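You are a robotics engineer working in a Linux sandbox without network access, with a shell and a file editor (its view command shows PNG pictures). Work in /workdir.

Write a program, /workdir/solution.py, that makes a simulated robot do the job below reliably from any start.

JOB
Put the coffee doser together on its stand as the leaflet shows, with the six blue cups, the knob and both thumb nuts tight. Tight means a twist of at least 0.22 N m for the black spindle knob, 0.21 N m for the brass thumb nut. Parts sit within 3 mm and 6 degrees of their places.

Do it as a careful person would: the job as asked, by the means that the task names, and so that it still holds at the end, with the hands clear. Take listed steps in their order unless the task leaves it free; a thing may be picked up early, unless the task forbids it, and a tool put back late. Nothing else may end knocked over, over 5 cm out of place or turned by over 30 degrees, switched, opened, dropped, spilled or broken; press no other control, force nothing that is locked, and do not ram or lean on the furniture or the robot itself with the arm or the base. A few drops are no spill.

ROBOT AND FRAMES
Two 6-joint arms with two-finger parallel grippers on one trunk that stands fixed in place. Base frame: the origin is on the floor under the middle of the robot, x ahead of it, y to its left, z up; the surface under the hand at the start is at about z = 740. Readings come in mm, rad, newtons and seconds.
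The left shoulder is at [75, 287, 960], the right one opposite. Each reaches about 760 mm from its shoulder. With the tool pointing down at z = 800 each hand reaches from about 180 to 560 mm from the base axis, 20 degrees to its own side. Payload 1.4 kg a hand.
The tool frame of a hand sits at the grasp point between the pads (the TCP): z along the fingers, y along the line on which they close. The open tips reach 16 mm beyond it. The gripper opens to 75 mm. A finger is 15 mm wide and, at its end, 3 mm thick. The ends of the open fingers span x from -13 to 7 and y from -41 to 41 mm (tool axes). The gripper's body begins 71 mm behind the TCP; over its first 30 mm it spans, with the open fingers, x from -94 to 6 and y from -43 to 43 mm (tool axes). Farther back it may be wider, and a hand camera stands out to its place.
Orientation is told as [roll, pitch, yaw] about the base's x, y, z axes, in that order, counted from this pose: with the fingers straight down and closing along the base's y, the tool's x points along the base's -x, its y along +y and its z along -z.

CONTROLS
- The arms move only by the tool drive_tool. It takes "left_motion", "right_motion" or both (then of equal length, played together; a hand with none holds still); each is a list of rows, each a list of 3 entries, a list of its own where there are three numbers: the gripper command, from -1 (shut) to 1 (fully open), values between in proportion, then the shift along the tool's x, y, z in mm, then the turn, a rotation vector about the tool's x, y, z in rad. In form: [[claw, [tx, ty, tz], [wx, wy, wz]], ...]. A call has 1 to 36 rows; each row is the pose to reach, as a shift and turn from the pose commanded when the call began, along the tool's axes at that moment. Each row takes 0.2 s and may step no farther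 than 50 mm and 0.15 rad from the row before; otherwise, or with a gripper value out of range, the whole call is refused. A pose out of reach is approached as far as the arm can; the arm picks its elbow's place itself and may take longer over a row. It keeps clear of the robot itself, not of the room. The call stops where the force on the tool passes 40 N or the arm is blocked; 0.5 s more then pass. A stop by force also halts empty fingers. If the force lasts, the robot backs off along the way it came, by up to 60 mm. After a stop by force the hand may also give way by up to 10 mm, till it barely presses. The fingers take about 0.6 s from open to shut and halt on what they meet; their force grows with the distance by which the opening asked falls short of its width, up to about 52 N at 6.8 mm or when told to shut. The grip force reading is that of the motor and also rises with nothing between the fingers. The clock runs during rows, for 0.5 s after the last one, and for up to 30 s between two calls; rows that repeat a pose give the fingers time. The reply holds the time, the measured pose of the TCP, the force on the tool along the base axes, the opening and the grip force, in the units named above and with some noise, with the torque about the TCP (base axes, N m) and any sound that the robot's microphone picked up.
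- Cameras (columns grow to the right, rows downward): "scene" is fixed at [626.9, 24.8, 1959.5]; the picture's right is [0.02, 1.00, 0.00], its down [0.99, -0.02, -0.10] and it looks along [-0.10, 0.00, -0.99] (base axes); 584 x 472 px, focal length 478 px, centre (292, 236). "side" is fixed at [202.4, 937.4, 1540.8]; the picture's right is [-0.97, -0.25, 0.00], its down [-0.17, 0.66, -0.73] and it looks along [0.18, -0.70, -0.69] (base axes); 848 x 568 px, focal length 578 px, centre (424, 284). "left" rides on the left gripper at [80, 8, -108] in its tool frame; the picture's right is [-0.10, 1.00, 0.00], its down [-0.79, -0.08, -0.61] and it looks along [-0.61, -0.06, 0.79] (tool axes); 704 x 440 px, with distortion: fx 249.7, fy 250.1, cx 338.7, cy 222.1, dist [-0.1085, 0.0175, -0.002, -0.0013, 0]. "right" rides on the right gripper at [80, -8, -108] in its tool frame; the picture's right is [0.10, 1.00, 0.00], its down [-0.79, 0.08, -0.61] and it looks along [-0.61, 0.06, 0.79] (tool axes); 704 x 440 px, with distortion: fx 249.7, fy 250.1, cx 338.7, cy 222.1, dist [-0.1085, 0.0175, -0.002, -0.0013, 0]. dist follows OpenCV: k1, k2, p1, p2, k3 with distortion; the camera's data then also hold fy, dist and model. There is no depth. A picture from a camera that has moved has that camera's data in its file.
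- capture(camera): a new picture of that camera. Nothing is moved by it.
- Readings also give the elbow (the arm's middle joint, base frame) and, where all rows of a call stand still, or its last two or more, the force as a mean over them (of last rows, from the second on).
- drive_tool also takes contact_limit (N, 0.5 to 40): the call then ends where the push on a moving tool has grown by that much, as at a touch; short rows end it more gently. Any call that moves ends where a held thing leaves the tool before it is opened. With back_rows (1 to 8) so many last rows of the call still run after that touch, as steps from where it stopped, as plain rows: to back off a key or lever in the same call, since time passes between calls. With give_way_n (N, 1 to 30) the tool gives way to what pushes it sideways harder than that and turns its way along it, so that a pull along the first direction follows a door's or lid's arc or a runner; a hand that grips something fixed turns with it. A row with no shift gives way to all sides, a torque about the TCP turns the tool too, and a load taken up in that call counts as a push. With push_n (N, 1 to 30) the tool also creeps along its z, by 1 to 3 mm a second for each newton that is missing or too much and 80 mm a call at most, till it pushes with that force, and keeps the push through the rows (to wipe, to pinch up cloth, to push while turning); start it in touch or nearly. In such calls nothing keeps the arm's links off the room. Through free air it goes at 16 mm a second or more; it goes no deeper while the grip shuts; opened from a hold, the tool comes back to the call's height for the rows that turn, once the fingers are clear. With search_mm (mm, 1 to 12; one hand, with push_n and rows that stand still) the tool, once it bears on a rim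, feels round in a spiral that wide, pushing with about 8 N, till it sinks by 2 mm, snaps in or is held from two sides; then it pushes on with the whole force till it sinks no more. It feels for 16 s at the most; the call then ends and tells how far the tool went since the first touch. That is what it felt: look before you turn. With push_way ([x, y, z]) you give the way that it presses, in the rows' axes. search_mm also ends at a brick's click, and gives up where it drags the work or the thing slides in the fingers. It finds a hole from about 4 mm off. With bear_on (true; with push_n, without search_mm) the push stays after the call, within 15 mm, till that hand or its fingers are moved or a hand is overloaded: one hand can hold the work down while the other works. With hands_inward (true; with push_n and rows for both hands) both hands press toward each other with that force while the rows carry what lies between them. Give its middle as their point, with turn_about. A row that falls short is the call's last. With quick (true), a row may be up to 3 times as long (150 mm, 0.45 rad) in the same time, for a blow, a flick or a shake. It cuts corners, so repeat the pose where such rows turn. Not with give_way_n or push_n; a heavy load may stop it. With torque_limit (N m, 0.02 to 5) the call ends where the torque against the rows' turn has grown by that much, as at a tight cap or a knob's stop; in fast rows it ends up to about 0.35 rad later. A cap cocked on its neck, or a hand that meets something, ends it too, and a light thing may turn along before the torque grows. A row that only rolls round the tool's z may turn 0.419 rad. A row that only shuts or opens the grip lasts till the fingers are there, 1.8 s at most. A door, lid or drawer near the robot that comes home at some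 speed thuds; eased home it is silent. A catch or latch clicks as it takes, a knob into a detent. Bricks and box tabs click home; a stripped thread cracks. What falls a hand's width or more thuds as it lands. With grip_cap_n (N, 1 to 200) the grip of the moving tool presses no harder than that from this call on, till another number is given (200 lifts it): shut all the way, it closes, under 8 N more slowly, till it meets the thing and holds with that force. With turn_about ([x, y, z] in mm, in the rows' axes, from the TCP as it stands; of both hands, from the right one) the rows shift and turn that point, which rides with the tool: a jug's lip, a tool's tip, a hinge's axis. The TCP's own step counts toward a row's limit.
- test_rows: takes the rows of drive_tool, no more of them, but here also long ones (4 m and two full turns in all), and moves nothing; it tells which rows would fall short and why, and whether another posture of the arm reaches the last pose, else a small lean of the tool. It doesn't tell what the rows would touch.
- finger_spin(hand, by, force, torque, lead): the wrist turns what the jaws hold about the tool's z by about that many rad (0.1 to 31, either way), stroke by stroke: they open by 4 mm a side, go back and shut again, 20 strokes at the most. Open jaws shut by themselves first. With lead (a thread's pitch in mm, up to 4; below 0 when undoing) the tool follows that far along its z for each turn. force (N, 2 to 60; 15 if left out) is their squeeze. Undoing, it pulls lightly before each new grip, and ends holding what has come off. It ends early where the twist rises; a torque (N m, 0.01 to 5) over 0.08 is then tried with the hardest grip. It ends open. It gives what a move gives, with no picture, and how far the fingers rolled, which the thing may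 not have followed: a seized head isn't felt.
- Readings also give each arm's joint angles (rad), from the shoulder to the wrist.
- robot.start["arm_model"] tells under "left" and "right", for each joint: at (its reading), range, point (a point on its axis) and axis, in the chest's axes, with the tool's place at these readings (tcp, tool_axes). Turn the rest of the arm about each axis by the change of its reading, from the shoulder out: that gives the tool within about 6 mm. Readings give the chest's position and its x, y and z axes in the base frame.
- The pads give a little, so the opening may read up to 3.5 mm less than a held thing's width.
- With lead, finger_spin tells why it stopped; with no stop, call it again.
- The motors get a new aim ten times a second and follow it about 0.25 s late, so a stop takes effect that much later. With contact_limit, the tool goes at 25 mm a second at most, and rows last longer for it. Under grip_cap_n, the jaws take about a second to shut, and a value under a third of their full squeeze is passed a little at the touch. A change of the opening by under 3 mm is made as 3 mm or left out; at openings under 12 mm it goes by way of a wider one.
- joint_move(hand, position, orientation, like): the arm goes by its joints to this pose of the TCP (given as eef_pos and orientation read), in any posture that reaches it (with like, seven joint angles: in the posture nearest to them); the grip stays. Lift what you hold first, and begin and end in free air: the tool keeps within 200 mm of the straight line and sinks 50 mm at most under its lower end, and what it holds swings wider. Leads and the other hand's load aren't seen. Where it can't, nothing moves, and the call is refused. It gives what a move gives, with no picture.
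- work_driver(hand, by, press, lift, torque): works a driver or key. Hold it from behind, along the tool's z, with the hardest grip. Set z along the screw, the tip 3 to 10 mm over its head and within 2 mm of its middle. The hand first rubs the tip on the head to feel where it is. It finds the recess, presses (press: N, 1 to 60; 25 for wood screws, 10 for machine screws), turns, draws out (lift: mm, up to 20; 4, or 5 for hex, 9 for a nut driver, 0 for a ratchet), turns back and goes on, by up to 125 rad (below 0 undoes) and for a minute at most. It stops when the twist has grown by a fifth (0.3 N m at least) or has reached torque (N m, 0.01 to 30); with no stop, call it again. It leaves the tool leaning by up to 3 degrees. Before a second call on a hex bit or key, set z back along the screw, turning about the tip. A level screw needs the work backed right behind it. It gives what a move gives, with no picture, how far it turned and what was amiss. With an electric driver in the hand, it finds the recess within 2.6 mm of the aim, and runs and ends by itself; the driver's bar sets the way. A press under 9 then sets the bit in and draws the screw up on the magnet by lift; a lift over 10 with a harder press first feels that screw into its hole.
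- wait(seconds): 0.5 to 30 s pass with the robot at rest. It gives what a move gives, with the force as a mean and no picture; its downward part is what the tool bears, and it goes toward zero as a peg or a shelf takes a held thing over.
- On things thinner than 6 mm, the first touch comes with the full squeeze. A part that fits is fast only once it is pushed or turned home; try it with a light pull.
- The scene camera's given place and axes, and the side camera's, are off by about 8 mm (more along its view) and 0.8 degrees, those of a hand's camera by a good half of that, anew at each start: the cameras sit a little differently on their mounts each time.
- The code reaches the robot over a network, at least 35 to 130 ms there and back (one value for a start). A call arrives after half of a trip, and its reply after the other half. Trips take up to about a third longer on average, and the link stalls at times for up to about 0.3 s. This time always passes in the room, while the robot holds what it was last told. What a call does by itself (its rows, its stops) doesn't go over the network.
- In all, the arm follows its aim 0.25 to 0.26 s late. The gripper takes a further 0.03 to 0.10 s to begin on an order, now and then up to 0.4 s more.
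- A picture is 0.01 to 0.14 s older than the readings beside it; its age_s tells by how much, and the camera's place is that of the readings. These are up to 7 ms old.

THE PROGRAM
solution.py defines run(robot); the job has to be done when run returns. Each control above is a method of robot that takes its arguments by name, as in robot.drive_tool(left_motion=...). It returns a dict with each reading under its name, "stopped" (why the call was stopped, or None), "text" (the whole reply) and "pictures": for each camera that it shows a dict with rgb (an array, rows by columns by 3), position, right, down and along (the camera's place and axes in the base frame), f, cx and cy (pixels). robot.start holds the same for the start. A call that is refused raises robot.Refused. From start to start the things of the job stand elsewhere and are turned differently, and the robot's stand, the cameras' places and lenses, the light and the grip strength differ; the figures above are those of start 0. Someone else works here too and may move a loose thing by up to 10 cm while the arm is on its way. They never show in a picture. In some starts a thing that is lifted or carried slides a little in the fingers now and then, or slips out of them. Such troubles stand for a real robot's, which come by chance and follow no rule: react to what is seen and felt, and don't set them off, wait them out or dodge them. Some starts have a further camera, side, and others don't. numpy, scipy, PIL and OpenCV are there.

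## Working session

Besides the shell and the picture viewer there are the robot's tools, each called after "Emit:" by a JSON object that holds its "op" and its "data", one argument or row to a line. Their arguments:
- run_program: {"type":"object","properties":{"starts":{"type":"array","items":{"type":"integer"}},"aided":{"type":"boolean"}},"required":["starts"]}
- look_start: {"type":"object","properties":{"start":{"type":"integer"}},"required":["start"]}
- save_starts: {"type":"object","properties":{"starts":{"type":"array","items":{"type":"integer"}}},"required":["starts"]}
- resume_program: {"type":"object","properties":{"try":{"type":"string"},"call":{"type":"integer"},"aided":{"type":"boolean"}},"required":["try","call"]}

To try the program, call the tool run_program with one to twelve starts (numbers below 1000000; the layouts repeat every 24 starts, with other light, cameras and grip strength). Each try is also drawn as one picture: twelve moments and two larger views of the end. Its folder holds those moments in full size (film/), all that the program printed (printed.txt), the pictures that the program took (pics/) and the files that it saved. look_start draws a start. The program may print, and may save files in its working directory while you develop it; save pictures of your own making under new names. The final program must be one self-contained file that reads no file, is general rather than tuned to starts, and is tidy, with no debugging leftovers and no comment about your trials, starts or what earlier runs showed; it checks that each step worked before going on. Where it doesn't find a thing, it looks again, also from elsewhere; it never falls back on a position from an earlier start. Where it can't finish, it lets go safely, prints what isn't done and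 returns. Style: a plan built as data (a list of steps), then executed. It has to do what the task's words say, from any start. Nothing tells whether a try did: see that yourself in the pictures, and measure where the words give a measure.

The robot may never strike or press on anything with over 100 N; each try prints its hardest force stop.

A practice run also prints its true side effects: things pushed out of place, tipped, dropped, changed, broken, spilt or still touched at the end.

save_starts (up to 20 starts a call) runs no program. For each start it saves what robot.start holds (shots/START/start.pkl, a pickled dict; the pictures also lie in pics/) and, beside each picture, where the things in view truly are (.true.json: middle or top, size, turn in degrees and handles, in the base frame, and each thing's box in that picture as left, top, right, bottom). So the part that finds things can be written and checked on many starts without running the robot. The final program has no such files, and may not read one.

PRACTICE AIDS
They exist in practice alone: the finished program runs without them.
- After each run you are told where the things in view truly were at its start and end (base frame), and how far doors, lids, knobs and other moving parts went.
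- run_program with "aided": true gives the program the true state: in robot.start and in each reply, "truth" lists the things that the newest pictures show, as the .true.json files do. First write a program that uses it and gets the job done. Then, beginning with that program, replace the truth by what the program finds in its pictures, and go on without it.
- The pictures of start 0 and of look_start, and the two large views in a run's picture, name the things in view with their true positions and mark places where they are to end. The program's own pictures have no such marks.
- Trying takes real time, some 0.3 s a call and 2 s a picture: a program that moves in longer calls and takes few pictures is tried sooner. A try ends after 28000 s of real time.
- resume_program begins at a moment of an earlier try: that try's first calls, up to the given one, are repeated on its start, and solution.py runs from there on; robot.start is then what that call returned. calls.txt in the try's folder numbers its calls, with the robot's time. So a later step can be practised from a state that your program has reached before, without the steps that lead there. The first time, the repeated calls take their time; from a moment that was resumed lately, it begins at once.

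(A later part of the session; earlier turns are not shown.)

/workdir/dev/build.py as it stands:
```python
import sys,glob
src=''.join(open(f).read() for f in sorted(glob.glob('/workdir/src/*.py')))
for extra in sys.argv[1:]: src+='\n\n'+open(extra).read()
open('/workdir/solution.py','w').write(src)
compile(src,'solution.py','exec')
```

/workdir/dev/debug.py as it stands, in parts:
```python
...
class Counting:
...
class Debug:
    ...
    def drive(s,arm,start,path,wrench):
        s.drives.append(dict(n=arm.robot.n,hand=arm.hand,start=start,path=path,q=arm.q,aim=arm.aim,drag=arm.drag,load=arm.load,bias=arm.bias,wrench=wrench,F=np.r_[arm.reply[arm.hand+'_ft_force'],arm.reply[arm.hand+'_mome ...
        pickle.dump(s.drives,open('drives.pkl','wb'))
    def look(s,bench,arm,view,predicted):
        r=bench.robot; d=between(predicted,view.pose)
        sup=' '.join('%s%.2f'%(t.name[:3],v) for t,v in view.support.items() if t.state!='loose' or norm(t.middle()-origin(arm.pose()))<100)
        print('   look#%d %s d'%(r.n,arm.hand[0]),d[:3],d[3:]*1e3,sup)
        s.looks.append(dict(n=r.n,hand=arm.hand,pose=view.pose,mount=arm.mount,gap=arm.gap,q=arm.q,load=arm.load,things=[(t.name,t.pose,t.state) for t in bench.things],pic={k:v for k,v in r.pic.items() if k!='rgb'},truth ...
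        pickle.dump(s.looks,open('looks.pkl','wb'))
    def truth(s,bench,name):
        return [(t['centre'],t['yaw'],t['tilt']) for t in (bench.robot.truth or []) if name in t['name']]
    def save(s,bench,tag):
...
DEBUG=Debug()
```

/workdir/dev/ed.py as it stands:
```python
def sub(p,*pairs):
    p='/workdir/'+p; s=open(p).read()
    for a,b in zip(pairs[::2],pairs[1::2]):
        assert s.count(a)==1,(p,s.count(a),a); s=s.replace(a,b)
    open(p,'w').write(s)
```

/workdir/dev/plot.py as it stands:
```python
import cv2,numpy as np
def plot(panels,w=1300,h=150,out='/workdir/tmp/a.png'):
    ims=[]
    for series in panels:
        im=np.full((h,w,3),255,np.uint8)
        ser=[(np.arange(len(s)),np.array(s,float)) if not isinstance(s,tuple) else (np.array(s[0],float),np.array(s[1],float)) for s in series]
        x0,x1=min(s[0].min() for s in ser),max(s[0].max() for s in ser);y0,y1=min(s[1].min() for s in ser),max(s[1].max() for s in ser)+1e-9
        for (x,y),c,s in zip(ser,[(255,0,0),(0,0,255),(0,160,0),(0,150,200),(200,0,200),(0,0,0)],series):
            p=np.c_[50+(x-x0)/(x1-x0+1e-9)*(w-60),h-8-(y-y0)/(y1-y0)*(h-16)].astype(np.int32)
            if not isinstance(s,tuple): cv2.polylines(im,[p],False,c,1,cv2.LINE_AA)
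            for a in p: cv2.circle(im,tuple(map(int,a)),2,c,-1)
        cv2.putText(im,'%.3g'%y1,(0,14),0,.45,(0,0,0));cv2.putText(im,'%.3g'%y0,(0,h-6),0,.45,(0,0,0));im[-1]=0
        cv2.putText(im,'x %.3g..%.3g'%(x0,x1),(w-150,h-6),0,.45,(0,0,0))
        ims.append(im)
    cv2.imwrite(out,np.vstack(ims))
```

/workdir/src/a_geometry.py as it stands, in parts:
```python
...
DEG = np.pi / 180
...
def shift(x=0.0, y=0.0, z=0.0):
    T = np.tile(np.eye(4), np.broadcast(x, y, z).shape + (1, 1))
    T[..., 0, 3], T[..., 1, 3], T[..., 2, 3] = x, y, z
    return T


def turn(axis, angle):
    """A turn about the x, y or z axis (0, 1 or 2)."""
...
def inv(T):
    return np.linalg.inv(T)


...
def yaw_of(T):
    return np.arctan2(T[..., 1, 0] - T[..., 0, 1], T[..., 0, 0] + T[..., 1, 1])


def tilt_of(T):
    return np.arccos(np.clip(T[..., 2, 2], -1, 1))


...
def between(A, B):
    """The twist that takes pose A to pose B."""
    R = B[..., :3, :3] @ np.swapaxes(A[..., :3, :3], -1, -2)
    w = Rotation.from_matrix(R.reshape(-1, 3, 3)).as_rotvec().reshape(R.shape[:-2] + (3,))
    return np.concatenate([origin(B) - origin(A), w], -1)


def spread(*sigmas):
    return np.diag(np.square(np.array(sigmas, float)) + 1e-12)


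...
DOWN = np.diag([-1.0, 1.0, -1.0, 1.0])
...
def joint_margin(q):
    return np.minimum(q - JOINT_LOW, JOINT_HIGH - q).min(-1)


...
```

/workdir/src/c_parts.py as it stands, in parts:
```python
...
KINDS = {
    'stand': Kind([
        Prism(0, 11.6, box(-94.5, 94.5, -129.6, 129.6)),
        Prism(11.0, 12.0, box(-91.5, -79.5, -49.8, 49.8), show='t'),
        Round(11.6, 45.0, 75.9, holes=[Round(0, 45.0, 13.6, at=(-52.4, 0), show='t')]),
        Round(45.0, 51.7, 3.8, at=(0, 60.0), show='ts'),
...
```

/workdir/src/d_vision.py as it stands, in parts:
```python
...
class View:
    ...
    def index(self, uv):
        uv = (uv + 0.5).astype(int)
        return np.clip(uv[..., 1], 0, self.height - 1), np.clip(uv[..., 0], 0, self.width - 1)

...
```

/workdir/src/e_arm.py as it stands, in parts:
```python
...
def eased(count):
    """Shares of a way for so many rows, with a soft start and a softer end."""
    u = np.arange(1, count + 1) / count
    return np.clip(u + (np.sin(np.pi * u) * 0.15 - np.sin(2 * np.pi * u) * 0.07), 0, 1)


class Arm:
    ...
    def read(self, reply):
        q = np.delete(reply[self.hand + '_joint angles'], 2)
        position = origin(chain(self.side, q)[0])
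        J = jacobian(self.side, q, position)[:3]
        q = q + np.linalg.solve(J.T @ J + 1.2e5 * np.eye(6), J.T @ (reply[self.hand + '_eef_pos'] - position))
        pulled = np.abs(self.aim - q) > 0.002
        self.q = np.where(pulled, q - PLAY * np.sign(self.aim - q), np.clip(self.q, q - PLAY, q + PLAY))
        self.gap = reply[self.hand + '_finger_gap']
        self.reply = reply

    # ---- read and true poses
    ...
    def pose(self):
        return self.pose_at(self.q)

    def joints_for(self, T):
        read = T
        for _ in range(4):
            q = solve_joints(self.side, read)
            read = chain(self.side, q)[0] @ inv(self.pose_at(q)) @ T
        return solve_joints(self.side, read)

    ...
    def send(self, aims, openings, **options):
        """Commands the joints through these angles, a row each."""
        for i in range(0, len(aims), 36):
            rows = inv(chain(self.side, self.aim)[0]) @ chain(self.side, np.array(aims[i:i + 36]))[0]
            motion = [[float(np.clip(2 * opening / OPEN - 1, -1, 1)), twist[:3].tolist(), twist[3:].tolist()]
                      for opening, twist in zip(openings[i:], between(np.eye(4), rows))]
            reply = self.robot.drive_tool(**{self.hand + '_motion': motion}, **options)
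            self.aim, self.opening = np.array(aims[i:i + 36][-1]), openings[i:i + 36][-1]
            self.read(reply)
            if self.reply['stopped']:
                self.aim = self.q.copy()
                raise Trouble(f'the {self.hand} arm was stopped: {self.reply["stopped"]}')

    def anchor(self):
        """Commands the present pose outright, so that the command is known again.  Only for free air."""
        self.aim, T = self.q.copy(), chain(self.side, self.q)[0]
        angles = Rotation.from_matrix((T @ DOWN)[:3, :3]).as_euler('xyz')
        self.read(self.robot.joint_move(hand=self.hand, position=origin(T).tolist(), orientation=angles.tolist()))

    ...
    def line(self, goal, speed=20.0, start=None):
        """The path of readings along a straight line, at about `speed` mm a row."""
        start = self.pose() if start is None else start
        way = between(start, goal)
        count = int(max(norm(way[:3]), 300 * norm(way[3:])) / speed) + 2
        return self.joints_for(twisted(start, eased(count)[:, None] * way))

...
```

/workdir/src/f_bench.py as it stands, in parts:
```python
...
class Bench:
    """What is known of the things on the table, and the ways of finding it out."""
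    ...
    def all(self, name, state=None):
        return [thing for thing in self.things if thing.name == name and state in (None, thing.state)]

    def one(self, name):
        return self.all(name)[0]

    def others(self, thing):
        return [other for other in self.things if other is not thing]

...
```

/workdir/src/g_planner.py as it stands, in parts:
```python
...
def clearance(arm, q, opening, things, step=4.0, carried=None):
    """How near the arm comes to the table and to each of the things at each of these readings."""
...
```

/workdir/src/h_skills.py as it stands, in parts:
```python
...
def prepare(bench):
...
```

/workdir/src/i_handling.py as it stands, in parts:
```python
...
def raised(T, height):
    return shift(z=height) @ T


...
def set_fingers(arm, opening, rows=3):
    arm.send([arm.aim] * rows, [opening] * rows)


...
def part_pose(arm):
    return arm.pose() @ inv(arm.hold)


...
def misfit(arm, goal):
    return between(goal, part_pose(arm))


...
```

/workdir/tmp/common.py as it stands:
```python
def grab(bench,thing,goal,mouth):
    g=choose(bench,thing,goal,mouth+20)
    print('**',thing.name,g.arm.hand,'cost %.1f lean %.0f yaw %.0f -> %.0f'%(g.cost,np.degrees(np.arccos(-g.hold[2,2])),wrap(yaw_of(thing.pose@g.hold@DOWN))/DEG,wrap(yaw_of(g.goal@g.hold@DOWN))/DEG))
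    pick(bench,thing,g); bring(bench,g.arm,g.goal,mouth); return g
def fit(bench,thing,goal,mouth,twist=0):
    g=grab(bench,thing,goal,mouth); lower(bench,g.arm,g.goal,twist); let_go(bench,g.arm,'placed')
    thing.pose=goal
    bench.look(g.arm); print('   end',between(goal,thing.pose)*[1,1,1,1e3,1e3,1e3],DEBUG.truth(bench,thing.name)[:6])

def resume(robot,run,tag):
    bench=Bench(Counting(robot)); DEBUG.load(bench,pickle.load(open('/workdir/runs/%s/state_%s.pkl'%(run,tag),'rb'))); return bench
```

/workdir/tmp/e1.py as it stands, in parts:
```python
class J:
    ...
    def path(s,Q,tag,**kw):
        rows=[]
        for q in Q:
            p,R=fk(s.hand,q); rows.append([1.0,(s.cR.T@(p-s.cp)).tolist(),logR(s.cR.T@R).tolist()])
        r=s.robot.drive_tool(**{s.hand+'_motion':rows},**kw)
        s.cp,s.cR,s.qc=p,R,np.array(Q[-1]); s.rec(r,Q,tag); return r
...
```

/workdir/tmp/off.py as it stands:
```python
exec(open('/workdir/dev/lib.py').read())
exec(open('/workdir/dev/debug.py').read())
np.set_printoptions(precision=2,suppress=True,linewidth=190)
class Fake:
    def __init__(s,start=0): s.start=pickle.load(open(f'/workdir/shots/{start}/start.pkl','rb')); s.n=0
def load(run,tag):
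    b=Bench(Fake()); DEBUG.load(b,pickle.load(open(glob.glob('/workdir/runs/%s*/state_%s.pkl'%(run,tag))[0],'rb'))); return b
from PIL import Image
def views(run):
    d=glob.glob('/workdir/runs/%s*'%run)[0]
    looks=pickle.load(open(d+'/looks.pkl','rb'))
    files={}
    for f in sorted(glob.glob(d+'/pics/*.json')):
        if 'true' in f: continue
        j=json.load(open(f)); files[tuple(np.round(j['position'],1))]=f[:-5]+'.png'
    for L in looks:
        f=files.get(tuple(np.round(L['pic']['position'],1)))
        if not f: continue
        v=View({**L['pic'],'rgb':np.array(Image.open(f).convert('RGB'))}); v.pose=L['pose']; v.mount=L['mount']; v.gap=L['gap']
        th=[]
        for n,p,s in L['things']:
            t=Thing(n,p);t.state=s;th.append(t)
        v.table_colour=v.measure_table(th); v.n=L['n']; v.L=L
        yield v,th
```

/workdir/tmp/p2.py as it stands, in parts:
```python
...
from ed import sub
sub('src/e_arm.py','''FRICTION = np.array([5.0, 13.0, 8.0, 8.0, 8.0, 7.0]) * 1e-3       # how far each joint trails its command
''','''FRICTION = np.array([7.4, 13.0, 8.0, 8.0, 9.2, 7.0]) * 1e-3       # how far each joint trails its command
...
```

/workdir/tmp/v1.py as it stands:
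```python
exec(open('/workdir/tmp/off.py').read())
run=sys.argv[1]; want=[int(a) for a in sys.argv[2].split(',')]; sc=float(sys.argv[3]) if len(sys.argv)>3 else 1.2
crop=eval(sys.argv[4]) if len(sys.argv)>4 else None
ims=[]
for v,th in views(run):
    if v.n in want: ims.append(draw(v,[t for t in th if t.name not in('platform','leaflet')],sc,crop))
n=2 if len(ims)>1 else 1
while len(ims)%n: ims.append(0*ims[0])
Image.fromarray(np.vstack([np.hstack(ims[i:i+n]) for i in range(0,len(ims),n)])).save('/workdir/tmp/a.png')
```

```bash
cd /workdir; cat > tmp/e8.py <<'E'
def run(robot):
    bench=resume(robot,'016_start0','nut'); arm=bench.arms[0]; nut=arm.held
    S=bench.one('stand').pose; seat=S@shift(52,97,115)
    def at(s): print('   ',s,misfit(arm,seat)[:3],between(seat,part_pose(arm)@turn(2,-yaw_of(inv(seat)@part_pose(arm))))[3:]*1e3,'yaw %.1f'%(yaw_of(arm.pose()@DOWN)/DEG),'lag',(arm.aim-arm.q-arm.bias)*1e3,arm.reply['left_ft_force'],arm.reply['left_moment'],arm.gap)
    bench.look(arm)
    arm.hold=turn(2,-yaw_of(arm.hold@DOWN))@arm.hold; hold=arm.hold
    a0,a1=35*DEG,-75*DEG
    P=lambda z,a:seat@shift(z=z)@turn(2,a)@hold
    print(joint_margin(arm.joints_for(P(10,np.linspace(a0,a1,8)))),clearance(arm,arm.joints_for(P(0,np.linspace(a0,a1,8))),38,bench.others(nut)).min(1))
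    arm.drive(arm.line(P(17,a0),10)); bench.look(arm); at('over'); hold=turn(2,-yaw_of(arm.hold@DOWN))@arm.hold; arm.hold=hold
    for z in (13,9,6):
        arm.drive(arm.line(P(z,a0),2),wrench=np.zeros(6)); at('down')
    bench.look(arm); at('looked'); hold=turn(2,-yaw_of(arm.hold@DOWN))@arm.hold; arm.hold=hold
    z=misfit(arm,seat)[2]; DEBUG.save(bench,'on')
    for k in range(5):
        u=eased(16)
        arm.drive(arm.joints_for(P(z-0.4*u,a0+(a1-a0)*u)),0,wrench=[0,0,-1.5,0,0,0]); at('turned')
        arm.held=None; nut.state='placed'; nut.pose=part_pose(arm)
        arm.drive([arm.q],rest=0,wrench=np.zeros(6)); set_fingers(arm,38)
        arm.drive(arm.joints_for(P(z,a1+(a0-a1)*u))); at('back')
        bench.look(arm,doubts={nut:spread(.5,.5,2,.02,.02,0)}); print('   nut',between(seat,nut.pose)[:3],tilt_of(nut.pose),DEBUG.truth(bench,'nut'))
        z=between(seat,nut.pose)[2]
        set_fingers(arm,0,4); at('shut'); DEBUG.save(bench,'s%d'%k)
E
python3 dev/build.py dev/debug.py tmp/common.py tmp/e8.py
```

```text
(no output)
```

Emit:
{"op": "resume_program", "data": {
  "try": "016_start0",
  "call": 214,
  "aided": true
}}

```text
start 0: the program ran to its end; ended at 499 s after 37 calls; force stops 0; side effects: doser nut is still touched; picture: runs/017_start0/film.png
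truly, at the start (base frame, mm): white wear plate middle [558.0, 400.0, 751.0], turned -70.0 degrees; cup rotor middle [357.0, 356.0, 758.0], turned -76.0 degrees; blue dosing cup middle [296.0, 146.0, 762.0], turned -45.0 degrees; blue dosing cup middle [548.0, -260.0, 762.0], turned 94.0 degrees; blue dosing cup middle [447.0, -153.0, 762.0], turned 161.0 degrees; blue dosing cup middle [349.0, -3.0, 762.0], turned -54.0 degrees; blue dosing cup middle [411.0, -82.0, 762.0], turned 4.0 degrees; blue dosing cup middle [439.0, -346.0, 762.0], turned 157.0 degrees; gold top disc middle [513.0, 546.0, 752.0], turned -85.0 degrees; black spacer middle [360.0, 155.0, 762.0], turned 34.0 degrees; black spacer middle [275.0, 75.0, 762.0], turned -4.0 degrees; hopper bridge middle [502.0, -20.0, 746.0], turned 3.0 degrees; clear hopper middle [660.0, -123.0, 782.0], turned -93.0 degrees; hopper lid middle [725.0, -262.0, 755.0], turned -141.0 degrees; black spindle knob middle [667.0, 170.0, 751.0], turned -48.0 degrees; brass thumb nut middle [279.0, -23.0, 747.0], turned 128.0 degrees
truly, at the end (base frame, mm): white wear plate middle [518.0, 155.0, 796.0], turned -90.0 degrees; cup rotor middle [518.0, 155.0, 813.0], turned -90.0 degrees; blue dosing cup middle [296.0, 146.0, 762.0], turned -45.0 degrees; blue dosing cup middle [548.0, -260.0, 762.0], turned 94.0 degrees; blue dosing cup middle [447.0, -153.0, 762.0], turned 161.0 degrees; blue dosing cup middle [349.0, -3.0, 762.0], turned -54.0 degrees; blue dosing cup middle [411.0, -82.0, 762.0], turned 4.0 degrees; blue dosing cup middle [439.0, -346.0, 762.0], turned 157.0 degrees; gold top disc middle [518.0, 155.0, 843.0], turned -149.0 degrees; black spacer middle [570.0, 253.0, 821.0], turned 42.0 degrees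; black spacer middle [570.0, 58.0, 821.0], turned 25.0 degrees; hopper bridge middle [570.0, 155.0, 849.0], turned 90.0 degrees; clear hopper middle [660.0, -123.0, 782.0], turned -93.0 degrees; hopper lid middle [725.0, -262.0, 755.0], turned -141.0 degrees; black spindle knob middle [667.0, 170.0, 751.0], turned -48.0 degrees; brass thumb nut middle [279.0, -23.0, 747.0], turned 128.0 degrees
ed [ 1.8 -0.2  7.7] [-5.1 -7.2  0. ] yaw -75.0 lag [ -6.1  24.7  -7.6  17.3  -3.5 -19. ] [2.6, -1.0, 4.3] [0.07, 0.06, 0.05] 26.1
    back [ 0.1 -0.7  8.3] [ 0.8 -7.2 -0. ] yaw 34.4 lag [  6.   16.9 -16.3  11.9   8.1   5.5] [-5.4, 1.4, -0.7] [0.01, -0.02, -0.04] 38.2
   look#232 l d [0.4 0.1 0.2] [ 1.   4.2 -0.9] sta0.65 pla0.45 dis0.64 rot0.52 bri0.68 nut0.72 spa0.82 spi0.55
   nut [ 1.6 -0.3  5.5] 0.007529588785842658 [([279.0, -23.0, 747.0], 128.0, 0)]
    shut [ 0.4 -0.9  8.1] [ 1.7 -2.9 -0. ] yaw 34.3 lag [  5.6  15.  -12.9  10.2   8.3   5.4] [-5.2, 0.3, -0.3] [-0.04, -0.06, -0.04] 26.5
== state s1 call 233 t 451.3
    turned [2.  0.2 8. ] [-4.9 -6.   0. ] yaw -75.1 lag [ -5.4  16.4  11.2   5.   -3.4 -17. ] [-0.8, 0.3, 2.4] [0.0, -0.02, 0.05] 26.5
    back [1.1 0.2 6.9] [-0.4  0.8  0. ] yaw 34.3 lag [ 8.   5.2  3.1 -0.6 10.4  7.6] [-4.5, 2.5, -1.3] [-0.02, -0.02, -0.04] 37.4
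   look#238 l d [ 0.3 -0.3 -0.1] [-0.2  1.   0.8] sta0.69 pla0.45 dis0.64 rot0.52 bri0.69 nut0.69 spa0.82 spi0.60
   nut [ 1.7 -0.1  4.9] 0.004437377512927555 [([279.0, -23.0, 747.0], 128.0, 0)]
    shut [ 1.7 -0.3  6.8] [-0.6  2.   0. ] yaw 34.4 lag [ 7.8  1.7  9.9 -4.2 10.4  7.6] [-6.0, 0.9, 0.2] [-0.08, -0.06, -0.05] 26.9
== state s2 call 239 t 467.3
    turned [ 2.1 -1.2  7.2] [-14.6  -5.2   0. ] yaw -75.4 lag [ -4.2  10.6  20.9  -1.7   7.3 -10.1] [0.3, -0.1, 1.9] [0.01, 0.02, 0.05] 26.9
    back [-0.4  0.6  6.4] [ 1.2 -3.  -0. ] yaw 34.3 lag [  7.7  15.  -15.   10.2   9.    8.1] [-5.1, 0.5, -1.0] [-0.02, -0.02, -0.05] 37.8
   look#244 l d [-0.3  0.2  0. ] [-0.8 -1.6 -2.5] sta0.58 pla0.45 dis0.65 rot0.50 bri0.69 nut0.71 spa0.82 spi0.55
   nut [ 1.5 -0.6  4.8] 0.020199364323155625 [([279.0, -23.0, 747.0], 128.0, 0)]
    shut [ 1.  -0.9  6.1] [-1.6 -7.7 -0. ] yaw 34.5 lag [ 5.9 10.  -8.1 10.1  8.9  2.1] [-3.6, -0.3, -0.2] [-0.09, -0.11, -0.04] 26.1
== state s3 call 245 t 483.3
    turned [2.  0.2 5.9] [-7.4 -5.   0. ] yaw -75.5 lag [-4.2 12.2 13.4  2.9  0.3 -8.2] [1.9, 0.3, 3.1] [-0.01, 0.25, 0.02] 26.1
    back [ 0.4 -0.5  5.6] [-0.1 -2.1 -0. ] yaw 34.5 lag [ 6.7 10.2 -8.2  6.9  9.1  4.9] [-4.8, 0.7, -0.6] [-0.04, 0.0, -0.02] 38.2
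   look#250 l d [0.2 0.2 0.3] [ 0.7  2.8 -1.2] sta0.60 pla0.39 dis0.64 rot0.46 bri0.68 nut0.71 spa0.78 spi0.53
   nut [ 1.8 -0.1  4.1] 0.004610000108925758 [([279.0, -23.0, 747.0], 128.0, 0)]
    shut [ 0.8 -1.   5.5] [ 0.8 -0.2 -0. ] yaw 34.3 lag [ 5.4  8.6 -5.8  7.   8.8  4.9] [-3.7, 0.9, -0.9] [-0.1, -0.09, -0.01] 26.5
== state s4 call 251 t 499.2
```

```bash
cd /workdir; head -22 runs/017_start0/printed.txt | cut -c1-220
```

```text
   look#215 l d [-0.1  0.1 -0.1] [-0.4 -0.4 -0.3] sta0.57 pla0.68 dis0.66 rot0.58 bri0.70 nut0.67 spa0.81 spa0.83 spi0.49
[0.4 0.5 0.6 0.6 0.6 0.5 0.3 0.1] [5.7 5.7 5.7 5.7 5.7 5.8 5.8 5.8]
   look#217 l d [-0.3 -0.4  0.5] [2.3 4.5 1. ] sta0.70 pla0.36 dis0.64 rot0.52 bri0.71 nut0.72 spa0.80 spi0.61
    over [-0.3  1.2 19.1] [ 3.5 -2.2 -0. ] yaw 34.0 lag [  9.4  15.  -13.8  11.2  12.   13.4] [-4.2, 2.0, -1.8] [-0.04, 0.02, -0.05] 26.9
    down [ 0.2 -0.5 14.7] [ 1.2 -4.7 -0. ] yaw 34.3 lag [ 5.8 15.7  1.7 -4.7  0.6  7.7] [-0.4, -0.2, 0.1] [0.02, 0.02, -0.04] 26.9
    down [ 0.9 -0.2  9.2] [ 2.5 -6.1 -0. ] yaw 34.5 lag [-0.  13.3  0.  -0.1 -9.5  4.7] [-0.6, 0.5, 0.9] [0.02, 0.01, -0.02] 26.9
    down [0.7 0.5 6.6] [ 2.1 -7.  -0. ] yaw 34.6 lag [ -4.3  16.2  -4.    1.9 -12.4  -2.9] [3.5, -1.0, 2.7] [0.04, 0.04, -0.02] 26.9
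   look#221 l d [ 1.3 -0.1  0.6] [ 1.   9.  -1.8] sta0.67 pla0.41 dis0.62 rot0.49 bri0.67 nut0.63 spa0.78 spi0.52
    looked [1.4 0.3 6.2] [ 5.4  1.2 -0. ] yaw 34.4 lag [ -4.3  16.2  -4.    1.9 -12.4  -2.9] [3.5, -1.0, 2.7] [0.04, 0.04, -0.02] 26.9
== state on call 221 t 418.8
    turned [ 2.7 -1.5  6.2] [-13.4  -5.2   0. ] yaw -75.1 lag [ -5.4  11.   10.4  10.7   5.2 -16.9] [-4.8, -0.3, -0.7] [0.0, -0.08, 0.06] 26.9
    back [1.  0.8 8.4] [-1.3 -5.8 -0. ] yaw 34.7 lag [ 8.7 12.  -8.2  7.6  9.6  4.8] [-2.3, 1.5, -0.6] [-0.02, 0.0, -0.05] 37.8
   look#226 l d [ 0.4 -0.1  0. ] [ 1.5  2.6 -1. ] sta0.68 pla0.42 dis0.64 rot0.49 bri0.67 nut0.67 spa0.81 spi0.58
   nut [ 1.8 -0.4  5.9] 0.029801589633157308 [([279.0, -23.0, 747.0], 128.0, 0)]
    shut [ 1.3 -0.3  8.5] [ 0.1 -4.  -0. ] yaw 34.5 lag [ 6.7 12.3 -7.8  7.9  9.7  4.8] [-2.5, 1.9, -0.1] [-0.07, 0.02, -0.02] 26.5
== state s0 call 227 t 435.4
    turned [ 1.8 -0.2  7.7] [-5.1 -7.2  0. ] yaw -75.0 lag [ -6.1  24.7  -7.6  17.3  -3.5 -19. ] [2.6, -1.0, 4.3] [0.07, 0.06, 0.05] 26.1
    back [ 0.1 -0.7  8.3] [ 0.8 -7.2 -0. ] yaw 34.4 lag [  6.   16.9 -16.3  11.9   8.1   5.5] [-5.4, 1.4, -0.7] [0.01, -0.02, -0.04] 38.2
   look#232 l d [0.4 0.1 0.2] [ 1.   4.2 -0.9] sta0.65 pla0.45 dis0.64 rot0.52 bri0.68 nut0.72 spa0.82 spi0.55
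   nut [ 1.6 -0.3  5.5] 0.007529588785842658 [([279.0, -23.0, 747.0], 128.0, 0)]
    shut [ 0.4 -0.9  8.1] [ 1.7 -2.9 -0. ] yaw 34.3 lag [  5.6  15.  -12.9  10.2   8.3   5.4] [-5.2, 0.3, -0.3] [-0.04, -0.06, -0.04] 26.5
== state s1 call 233 t 451.3
```

```bash
cd /workdir; python3 - <<'E'
s=open('tmp/e8.py').read()
a=s.index('    for k in range(5)')
s=s[:a]+'''    for k in range(30):
        u=eased(16); stopped=False
        try: arm.drive(arm.joints_for(P(z-0.4*u,a0+(a1-a0)*u)),0,wrench=[0,0,-1,0,0,0],torque_limit=0.2)
        except Trouble as e: stopped=True; print(e)
        at('turned')
        if stopped:
            arm.send([arm.aim]*4,[0]*4); at('still')
        arm.held=None; nut.state='placed'; nut.pose=part_pose(arm)
        arm.drive([arm.q],rest=0,wrench=np.zeros(6)); set_fingers(arm,38)
        if stopped: q=arm.q; arm.anchor(); print('anchor',(arm.q-q)*1e3)
        b=yaw_of(inv(seat)@arm.pose()@DOWN)
        arm.drive(arm.joints_for(P(z,b+(a0-b)*u)))
        z-=0.4
        if k%3==2 or stopped:
            nut.pose=raised(seat,z)
            bench.look(arm,doubts={nut:spread(.5,.5,2,.02,.02,0)}); print('   nut',k,between(seat,nut.pose)[:3],tilt_of(nut.pose))
            z=between(seat,nut.pose)[2]
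        set_fingers(arm,0,4)
        if stopped and z<1.5: break
    DEBUG.save(bench,'seated'); at('shut')
    for i in range(1,16):
        try: arm.drive(arm.joints_for(P(z,np.array([a0-0.02*i-0.002*i*i]))),0,wrench=np.zeros(6),rest=5); at('step')
        except Trouble as e: print(e); break
'''
open('tmp/e8.py','w').write(s)
E
python3 dev/build.py dev/debug.py tmp/common.py tmp/e8.py
```

```text
(no output)
```

Emit:
{"op": "resume_program", "data": {
  "try": "016_start0",
  "call": 214
}}

```text
start 0: the program ran to its end; ended at 819 s after 131 calls; force stops 0; side effects: doser nut is still touched; picture: runs/018_start0/film.png
truly, at the start (base frame, mm): white wear plate middle [558.0, 400.0, 751.0], turned -70.0 degrees; cup rotor middle [357.0, 356.0, 758.0], turned -76.0 degrees; blue dosing cup middle [296.0, 146.0, 762.0], turned -45.0 degrees; blue dosing cup middle [548.0, -260.0, 762.0], turned 94.0 degrees; blue dosing cup middle [447.0, -153.0, 762.0], turned 161.0 degrees; blue dosing cup middle [349.0, -3.0, 762.0], turned -54.0 degrees; blue dosing cup middle [411.0, -82.0, 762.0], turned 4.0 degrees; blue dosing cup middle [439.0, -346.0, 762.0], turned 157.0 degrees; gold top disc middle [513.0, 546.0, 752.0], turned -85.0 degrees; black spacer middle [360.0, 155.0, 762.0], turned 34.0 degrees; black spacer middle [275.0, 75.0, 762.0], turned -4.0 degrees; hopper bridge middle [502.0, -20.0, 746.0], turned 3.0 degrees; clear hopper middle [660.0, -123.0, 782.0], turned -93.0 degrees; hopper lid middle [725.0, -262.0, 755.0], turned -141.0 degrees; black spindle knob middle [667.0, 170.0, 751.0], turned -48.0 degrees; brass thumb nut middle [279.0, -23.0, 747.0], turned 128.0 degrees
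truly, at the end (base frame, mm): white wear plate middle [518.0, 155.0, 796.0], turned -90.0 degrees; cup rotor middle [518.0, 155.0, 813.0], turned -90.0 degrees; blue dosing cup middle [296.0, 146.0, 762.0], turned -45.0 degrees; blue dosing cup middle [548.0, -260.0, 762.0], turned 94.0 degrees; blue dosing cup middle [447.0, -153.0, 762.0], turned 161.0 degrees; blue dosing cup middle [349.0, -3.0, 762.0], turned -54.0 degrees; blue dosing cup middle [411.0, -82.0, 762.0], turned 4.0 degrees; blue dosing cup middle [439.0, -346.0, 762.0], turned 157.0 degrees; gold top disc middle [518.0, 155.0, 843.0], turned -149.0 degrees; black spacer middle [570.0, 253.0, 821.0], turned 43.0 degrees; black spacer middle [570.0, 58.0, 821.0], turned 25.0 degrees; hopper bridge middle [570.0, 155.0, 849.0], turned 90.0 degrees; clear hopper middle [660.0, -123.0, 782.0], turned -93.0 degrees; hopper lid middle [725.0, -262.0, 755.0], turned -141.0 degrees; black spindle knob middle [667.0, 170.0, 751.0], turned -48.0 degrees; brass thumb nut middle [279.0, -23.0, 747.0], turned 128.0 degrees
lag [ 4.1 -1.8 -4.4  4.2  0.8 -1.1] [3.7, -0.3, 1.1] [0.01, 0.1, -0.01] 26.9
anchor [ 0.  -1.3  0.8 -1.4 -0.2  0.1]
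   look#329 l d [-0.2 -0.4 -0.1] [ 0.9 -3.1  1.3] sta0.58 pla0.42 dis0.64 rot0.53 bri0.68 nut0.64 spa0.83 spi0.53
   nut 19 [ 0.  -0.2 -0.3] 0.004067523385440793
== state seated call 330 t 791.4
    shut [-0.5 -0.8 -0.3] [ 1.1 -3.9 -0. ] yaw 34.5 lag [  5.8  12.  -14.7  10.6   8.5   5. ] [-4.2, 0.8, -0.2] [-0.08, -0.06, -0.02] 26.1
    step [-0.5 -0.6 -0.3] [ 1.4 -2.  -0. ] yaw 34.0 lag [ -7.2  12.  -13.2  -0.2 -15.3 -24.4] [-3.4, 0.3, -0.4] [-0.06, -0.13, 0.14] 26.1
    step [-0.7 -0.3  0.1] [-2.4 -2.9  0. ] yaw 32.7 lag [ -8.   -7.6  -1.1  -7.4 -12.1 -25.9] [4.6, -1.8, 1.5] [0.1, 0.04, 0.19] 26.1
    step [-0.5 -0.5  0. ] [-2.3 -4.1  0. ] yaw 31.3 lag [ -8.8 -11.5  -0.6  -7.7 -14.5 -32.4] [5.3, -1.8, 0.9] [0.03, 0.03, 0.22] 26.1
    step [-0.6 -0.3  0.2] [-7.  -0.2  0. ] yaw 29.4 lag [ -6.4 -15.8   8.7 -15.6  -9.2 -31.9] [4.7, -0.6, 1.4] [-0.04, -0.08, 0.22] 26.1
    step [-0.7 -0.1  0.3] [-3.3 -4.4  0. ] yaw 27.7 lag [ -8.2 -10.5  -1.4  -8.7 -16.5 -40.3] [5.2, -1.8, 0.8] [-0.1, 0.0, 0.22] 26.1
    step [-0.6 -0.3  0.1] [-4.7 -6.6  0. ] yaw 25.3 lag [ -8.1  -7.6  -7.5  -2.6 -15.8 -40.4] [5.0, -1.4, 0.7] [0.02, -0.11, 0.27] 26.1
    step [-0.4 -0.1  0.2] [-6.5 -3.7  0. ] yaw 22.9 lag [ -7.   -1.2  -1.2 -10.8 -15.3 -44.4] [8.1, -2.5, 3.1] [0.07, 0.07, 0.48] 26.1
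    step [-0.5 -0.1 -0.2] [-9.5 -6.3  0. ] yaw 20.3 lag [ -6.3  -8.2  -7.5  -2.  -13.9 -47.1] [-3.4, -0.7, -0.8] [0.08, -0.13, 0.35] 26.1
    step [-0.3 -0.2 -0.1] [-9.7 -3.   0. ] yaw 17.8 lag [ -6.7  -2.6  -4.4 -11.7 -17.4 -57.5] [-1.0, -2.7, 0.6] [0.08, -0.03, 0.51] 26.1
    step [-0.2 -0.3  0.1] [-13.9  -2.2   0. ] yaw 14.6 lag [ -5.4 -14.8   6.3 -12.6 -13.8 -58.6] [2.9, -1.3, 0.7] [0.04, -0.06, 0.51] 26.1
    step [-0.2 -0.4  0.4] [-13.7  -0.6   0. ] yaw 11.4 lag [ -5.9 -16.4  10.3 -16.3 -16.9 -65.4] [4.8, -1.0, 1.8] [-0.12, -0.09, 0.51] 26.5
    step [ 0.4 -0.4 -0. ] [-9.4 -2.1  0. ] yaw 7.1 lag [ -7.2 -16.8   9.  -11.4 -19.2 -57.8] [5.1, -1.6, 1.5] [-0.08, -0.01, 0.46] 26.5
    step [ 1.1 -0.7  0.1] [-12.4  -5.2   0. ] yaw 2.9 lag [ -6.4 -15.    5.1  -4.2 -14.8 -52.8] [2.4, 0.7, -0.4] [-0.2, -0.03, 0.38] 26.9
    step [ 0.7 -0.4  0. ] [-11.5  -2.2   0. ] yaw -2.1 lag [ -5.5 -15.9   6.8  -3.7 -10.7 -40.7] [4.7, 0.1, 0.9] [0.08, 0.07, 0.32] 26.9
    step [ 0.5 -0.2  0.2] [-7.7 -1.7  0. ] yaw -7.2 lag [ -6.  -14.9   5.7   4.2 -10.3 -29.4] [0.4, -0.7, -0.8] [0.07, 0.01, 0.24] 26.5
```

```bash
cd /workdir; grep -v look# runs/018_start0/printed.txt | cut -c1-240 | tail -n +8
```

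```text
    turned [ 2.7 -0.8  6.4] [-9.2 -6.9  0. ] yaw -74.7 lag [ -5.6  16.7  -7.8  22.4  -1.3 -24. ] [0.0, -0.3, 0.6] [0.03, 0.35, 0.1] 26.9
    turned [ 2.5 -0.3  9.2] [-6.1 -5.9  0. ] yaw -75.2 lag [ -5.8   3.9  30.9  -7.7  -3.2 -15. ] [2.9, -0.8, 3.7] [-0.01, 0.08, 0.05] 26.1
    turned [1.9 0.2 8.3] [-4.4 -9.3 -0. ] yaw -74.8 lag [ -5.7  27.6 -17.3  23.2  -6.3 -23.9] [0.4, -0.8, 2.3] [0.03, 0.26, 0.1] 26.5
   nut 2 [ 0.1 -0.3  6. ] 0.006953877395101918
    turned [ 1.7 -0.1  6.5] [-4.4 -6.5  0. ] yaw -75.0 lag [ -6.3  23.4 -18.   23.8  -5.6 -20. ] [3.6, -0.3, 3.7] [-0.01, 0.13, 0.03] 26.9
    turned [2.3 0.1 6.6] [-5.4 -8.1  0. ] yaw -74.8 lag [ -5.4  22.1 -13.5  23.1  -5.  -22. ] [-3.4, -0.1, 0.7] [-0.02, 0.23, 0.08] 26.1
    turned [ 2.  -0.1  6.5] [ -7.8 -10.    0. ] yaw -75.5 lag [ -4.9  24.5 -17.3  22.1  -1.1 -10. ] [-1.8, -0.7, 1.1] [0.0, -0.03, 0.07] 26.9
   nut 5 [ 0.1 -0.4  4.8] 0.009033101759641312
    turned [ 2.1 -0.2  4.5] [-7.1 -7.7  0. ] yaw -75.1 lag [ -5.3  22.6 -19.8  26.8  -2.6 -17.1] [-4.5, 0.0, 1.1] [-0.02, 0.08, 0.05] 26.5
    turned [ 2.4 -0.7  5.3] [-12.9  -3.2   0. ] yaw -75.6 lag [-3.7 -2.6 33.7 -9.7  4.9 -6.1] [1.4, -0.3, 2.2] [0.01, 0.05, 0.1] 26.1
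    turned [ 1.7 -0.2  4.8] [-7.9 -7.3  0. ] yaw -74.7 lag [ -5.1  28.  -25.9  29.6  -2.7 -24. ] [0.9, -0.8, 2.4] [0.01, 0.3, 0.07] 26.9
   nut 8 [ 0.2 -0.4  3.4] 0.005356004347462312
    turned [ 1.9 -0.5  4.4] [-6.7 -5.3  0. ] yaw -75.4 lag [ -5.8  12.5   5.3   7.3  -2.1 -11.3] [3.1, 0.4, 2.8] [0.0, 0.03, 0.03] 26.5
    turned [ 1.7 -0.1  2.7] [-5.8 -6.7  0. ] yaw -74.6 lag [ -5.8  28.8 -31.9  35.2  -5.1 -27.3] [-2.0, -0.9, 1.5] [0.01, 0.14, 0.09] 26.1
    turned [1.5 0.4 3.4] [-4.5 -8.   0. ] yaw -75.0 lag [ -5.1  28.2 -26.1  28.   -5.4 -18.3] [0.1, 0.2, 2.5] [-0.01, -0.03, 0.06] 26.9
   nut 11 [ 0.2 -0.4  2.4] 0.007417474650624178
    turned [1.6 0.5 2.9] [-4.4 -7.1  0. ] yaw -75.2 lag [ -5.   24.4 -19.9  23.7  -5.1 -15.3] [-2.9, -0.2, 1.7] [-0.11, 0.09, 0.06] 26.1
    turned [ 2.  -0.8  2. ] [-16.   -4.3   0. ] yaw -75.3 lag [ -3.   11.4   1.9  11.2   7.3 -11.4] [-1.4, 0.0, 1.0] [-0.04, 0.36, 0.08] 26.5
    turned [1.7 0.4 1.6] [-4.8 -5.8  0. ] yaw -75.4 lag [ -4.9  18.   -9.4  16.9  -4.1 -11.4] [0.4, -0.3, 1.1] [-0.02, 0.16, 0.06] 26.9
   nut 14 [ 0.2 -0.4  1.3] 0.004917858976594287
    turned [1.6 1.1 2.4] [-7.2 -8.5  0. ] yaw -75.3 lag [ -2.7  25.3 -19.6  22.2  -1.7 -10.4] [-9.5, -1.2, 0.1] [-0.01, 0.01, 0.09] 26.1
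    turned [1.5 1.  1.2] [-6.1 -3.9  0. ] yaw -74.9 lag [ -3.4  17.9  -8.5  16.3  -3.4 -17.4] [-3.2, -0.1, 0.8] [0.09, 0.39, 0.05] 26.5
    turned [1.7 0.1 0.1] [-6.2 -6.6  0. ] yaw -75.0 lag [ -5.1  24.  -23.2  28.   -3.6 -18.4] [-2.5, 0.0, 1.8] [-0.02, 0.41, 0.05] 26.9
   nut 17 [ 0.1 -0.3  0.3] 0.007928907019905283
    turned [ 1.9 -0.1  0.1] [-6.7 -4.3  0. ] yaw -75.0 lag [ -5.2  15.7  -6.   17.   -3.  -18.6] [-1.2, -0.3, 0.4] [-0.02, 0.27, 0.04] 26.1
   [323 drive_tool] stopped in row 21 (left hand): the torque grew by the amount asked; the commanded pose is now the measured one
the left arm was stopped: stopped in row 21 (left hand): the torque grew by the amount asked; the commanded pose is now the measured one
    turned [ 0.8 -0.1  0.4] [-7.4  2.2  0. ] yaw -67.7 lag [-0.7 -1.7 -4.3  4.3  0.8 -1.1] [4.4, -0.1, 3.6] [-0.02, 0.19, -0.06] 26.9
    still [1.  2.4 0.4] [-7.5  2.5  0. ] yaw -67.4 lag [ 4.1 -1.8 -4.4  4.2  0.8 -1.1] [3.7, -0.3, 1.1] [0.01, 0.1, -0.01] 26.9
anchor [ 0.  -1.3  0.8 -1.4 -0.2  0.1]
   nut 19 [ 0.  -0.2 -0.3] 0.004067523385440793
== state seated call 330 t 791.4
    shut [-0.5 -0.8 -0.3] [ 1.1 -3.9 -0. ] yaw 34.5 lag [  5.8  12.  -14.7  10.6   8.5   5. ] [-4.2, 0.8, -0.2] [-0.08, -0.06, -0.02] 26.1
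    step [-0.5 -0.6 -0.3] [ 1.4 -2.  -0. ] yaw 34.0 lag [ -7.2  12.  -13.2  -0.2 -15.3 -24.4] [-3.4, 0.3, -0.4] [-0.06, -0.13, 0.14] 26.1
    step [-0.7 -0.3  0.1] [-2.4 -2.9  0. ] yaw 32.7 lag [ -8.   -7.6  -1.1  -7.4 -12.1 -25.9] [4.6, -1.8, 1.5] [0.1, 0.04, 0.19] 26.1
    step [-0.5 -0.5  0. ] [-2.3 -4.1  0. ] yaw 31.3 lag [ -8.8 -11.5  -0.6  -7.7 -14.5 -32.4] [5.3, -1.8, 0.9] [0.03, 0.03, 0.22] 26.1
    step [-0.6 -0.3  0.2] [-7.  -0.2  0. ] yaw 29.4 lag [ -6.4 -15.8   8.7 -15.6  -9.2 -31.9] [4.7, -0.6, 1.4] [-0.04, -0.08, 0.22] 26.1
    step [-0.7 -0.1  0.3] [-3.3 -4.4  0. ] yaw 27.7 lag [ -8.2 -10.5  -1.4  -8.7 -16.5 -40.3] [5.2, -1.8, 0.8] [-0.1, 0.0, 0.22] 26.1
    step [-0.6 -0.3  0.1] [-4.7 -6.6  0. ] yaw 25.3 lag [ -8.1  -7.6  -7.5  -2.6 -15.8 -40.4] [5.0, -1.4, 0.7] [0.02, -0.11, 0.27] 26.1
    step [-0.4 -0.1  0.2] [-6.5 -3.7  0. ] yaw 22.9 lag [ -7.   -1.2  -1.2 -10.8 -15.3 -44.4] [8.1, -2.5, 3.1] [0.07, 0.07, 0.48] 26.1
    step [-0.5 -0.1 -0.2] [-9.5 -6.3  0. ] yaw 20.3 lag [ -6.3  -8.2  -7.5  -2.  -13.9 -47.1] [-3.4, -0.7, -0.8] [0.08, -0.13, 0.35] 26.1
    step [-0.3 -0.2 -0.1] [-9.7 -3.   0. ] yaw 17.8 lag [ -6.7  -2.6  -4.4 -11.7 -17.4 -57.5] [-1.0, -2.7, 0.6] [0.08, -0.03, 0.51] 26.1
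    step [-0.2 -0.3  0.1] [-13.9  -2.2   0. ] yaw 14.6 lag [ -5.4 -14.8   6.3 -12.6 -13.8 -58.6] [2.9, -1.3, 0.7] [0.04, -0.06, 0.51] 26.1
    step [-0.2 -0.4  0.4] [-13.7  -0.6   0. ] yaw 11.4 lag [ -5.9 -16.4  10.3 -16.3 -16.9 -65.4] [4.8, -1.0, 1.8] [-0.12, -0.09, 0.51] 26.5
    step [ 0.4 -0.4 -0. ] [-9.4 -2.1  0. ] yaw 7.1 lag [ -7.2 -16.8   9.  -11.4 -19.2 -57.8] [5.1, -1.6, 1.5] [-0.08, -0.01, 0.46] 26.5
    step [ 1.1 -0.7  0.1] [-12.4  -5.2   0. ] yaw 2.9 lag [ -6.4 -15.    5.1  -4.2 -14.8 -52.8] [2.4, 0.7, -0.4] [-0.2, -0.03, 0.38] 26.9
    step [ 0.7 -0.4  0. ] [-11.5  -2.2   0. ] yaw -2.1 lag [ -5.5 -15.9   6.8  -3.7 -10.7 -40.7] [4.7, 0.1, 0.9] [0.08, 0.07, 0.32] 26.9
    step [ 0.5 -0.2  0.2] [-7.7 -1.7  0. ] yaw -7.2 lag [ -6.  -14.9   5.7   4.2 -10.3 -29.4] [0.4, -0.7, -0.8] [0.07, 0.01, 0.24] 26.5
```

```bash
cd /workdir
python3 - <<'E'
import sys; sys.path.insert(0,'dev')
from ed import sub
sub('src/e_arm.py','''        self.reply = reply
''','''        self.reply, self.reading = reply, q
''','''                self.aim = self.q.copy()
                raise''','''                self.aim = self.reading
                raise''')
E
cat > tmp/e3.py <<'E'
def run(robot):
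    bench=Bench(Counting(robot))
    out=sys.stdout; sys.stdout=open('log.txt','w')
    try: prepare(bench); DEBUG.save(bench,'ready')
    finally: sys.stdout.flush(); sys.stdout=out
    print([(n,len(bench.all(n))) for n,k in KINDS.items() if k.count and len(bench.all(n))!=k.count])
E
python3 dev/build.py dev/debug.py tmp/e3.py
```

```text
(no output)
```

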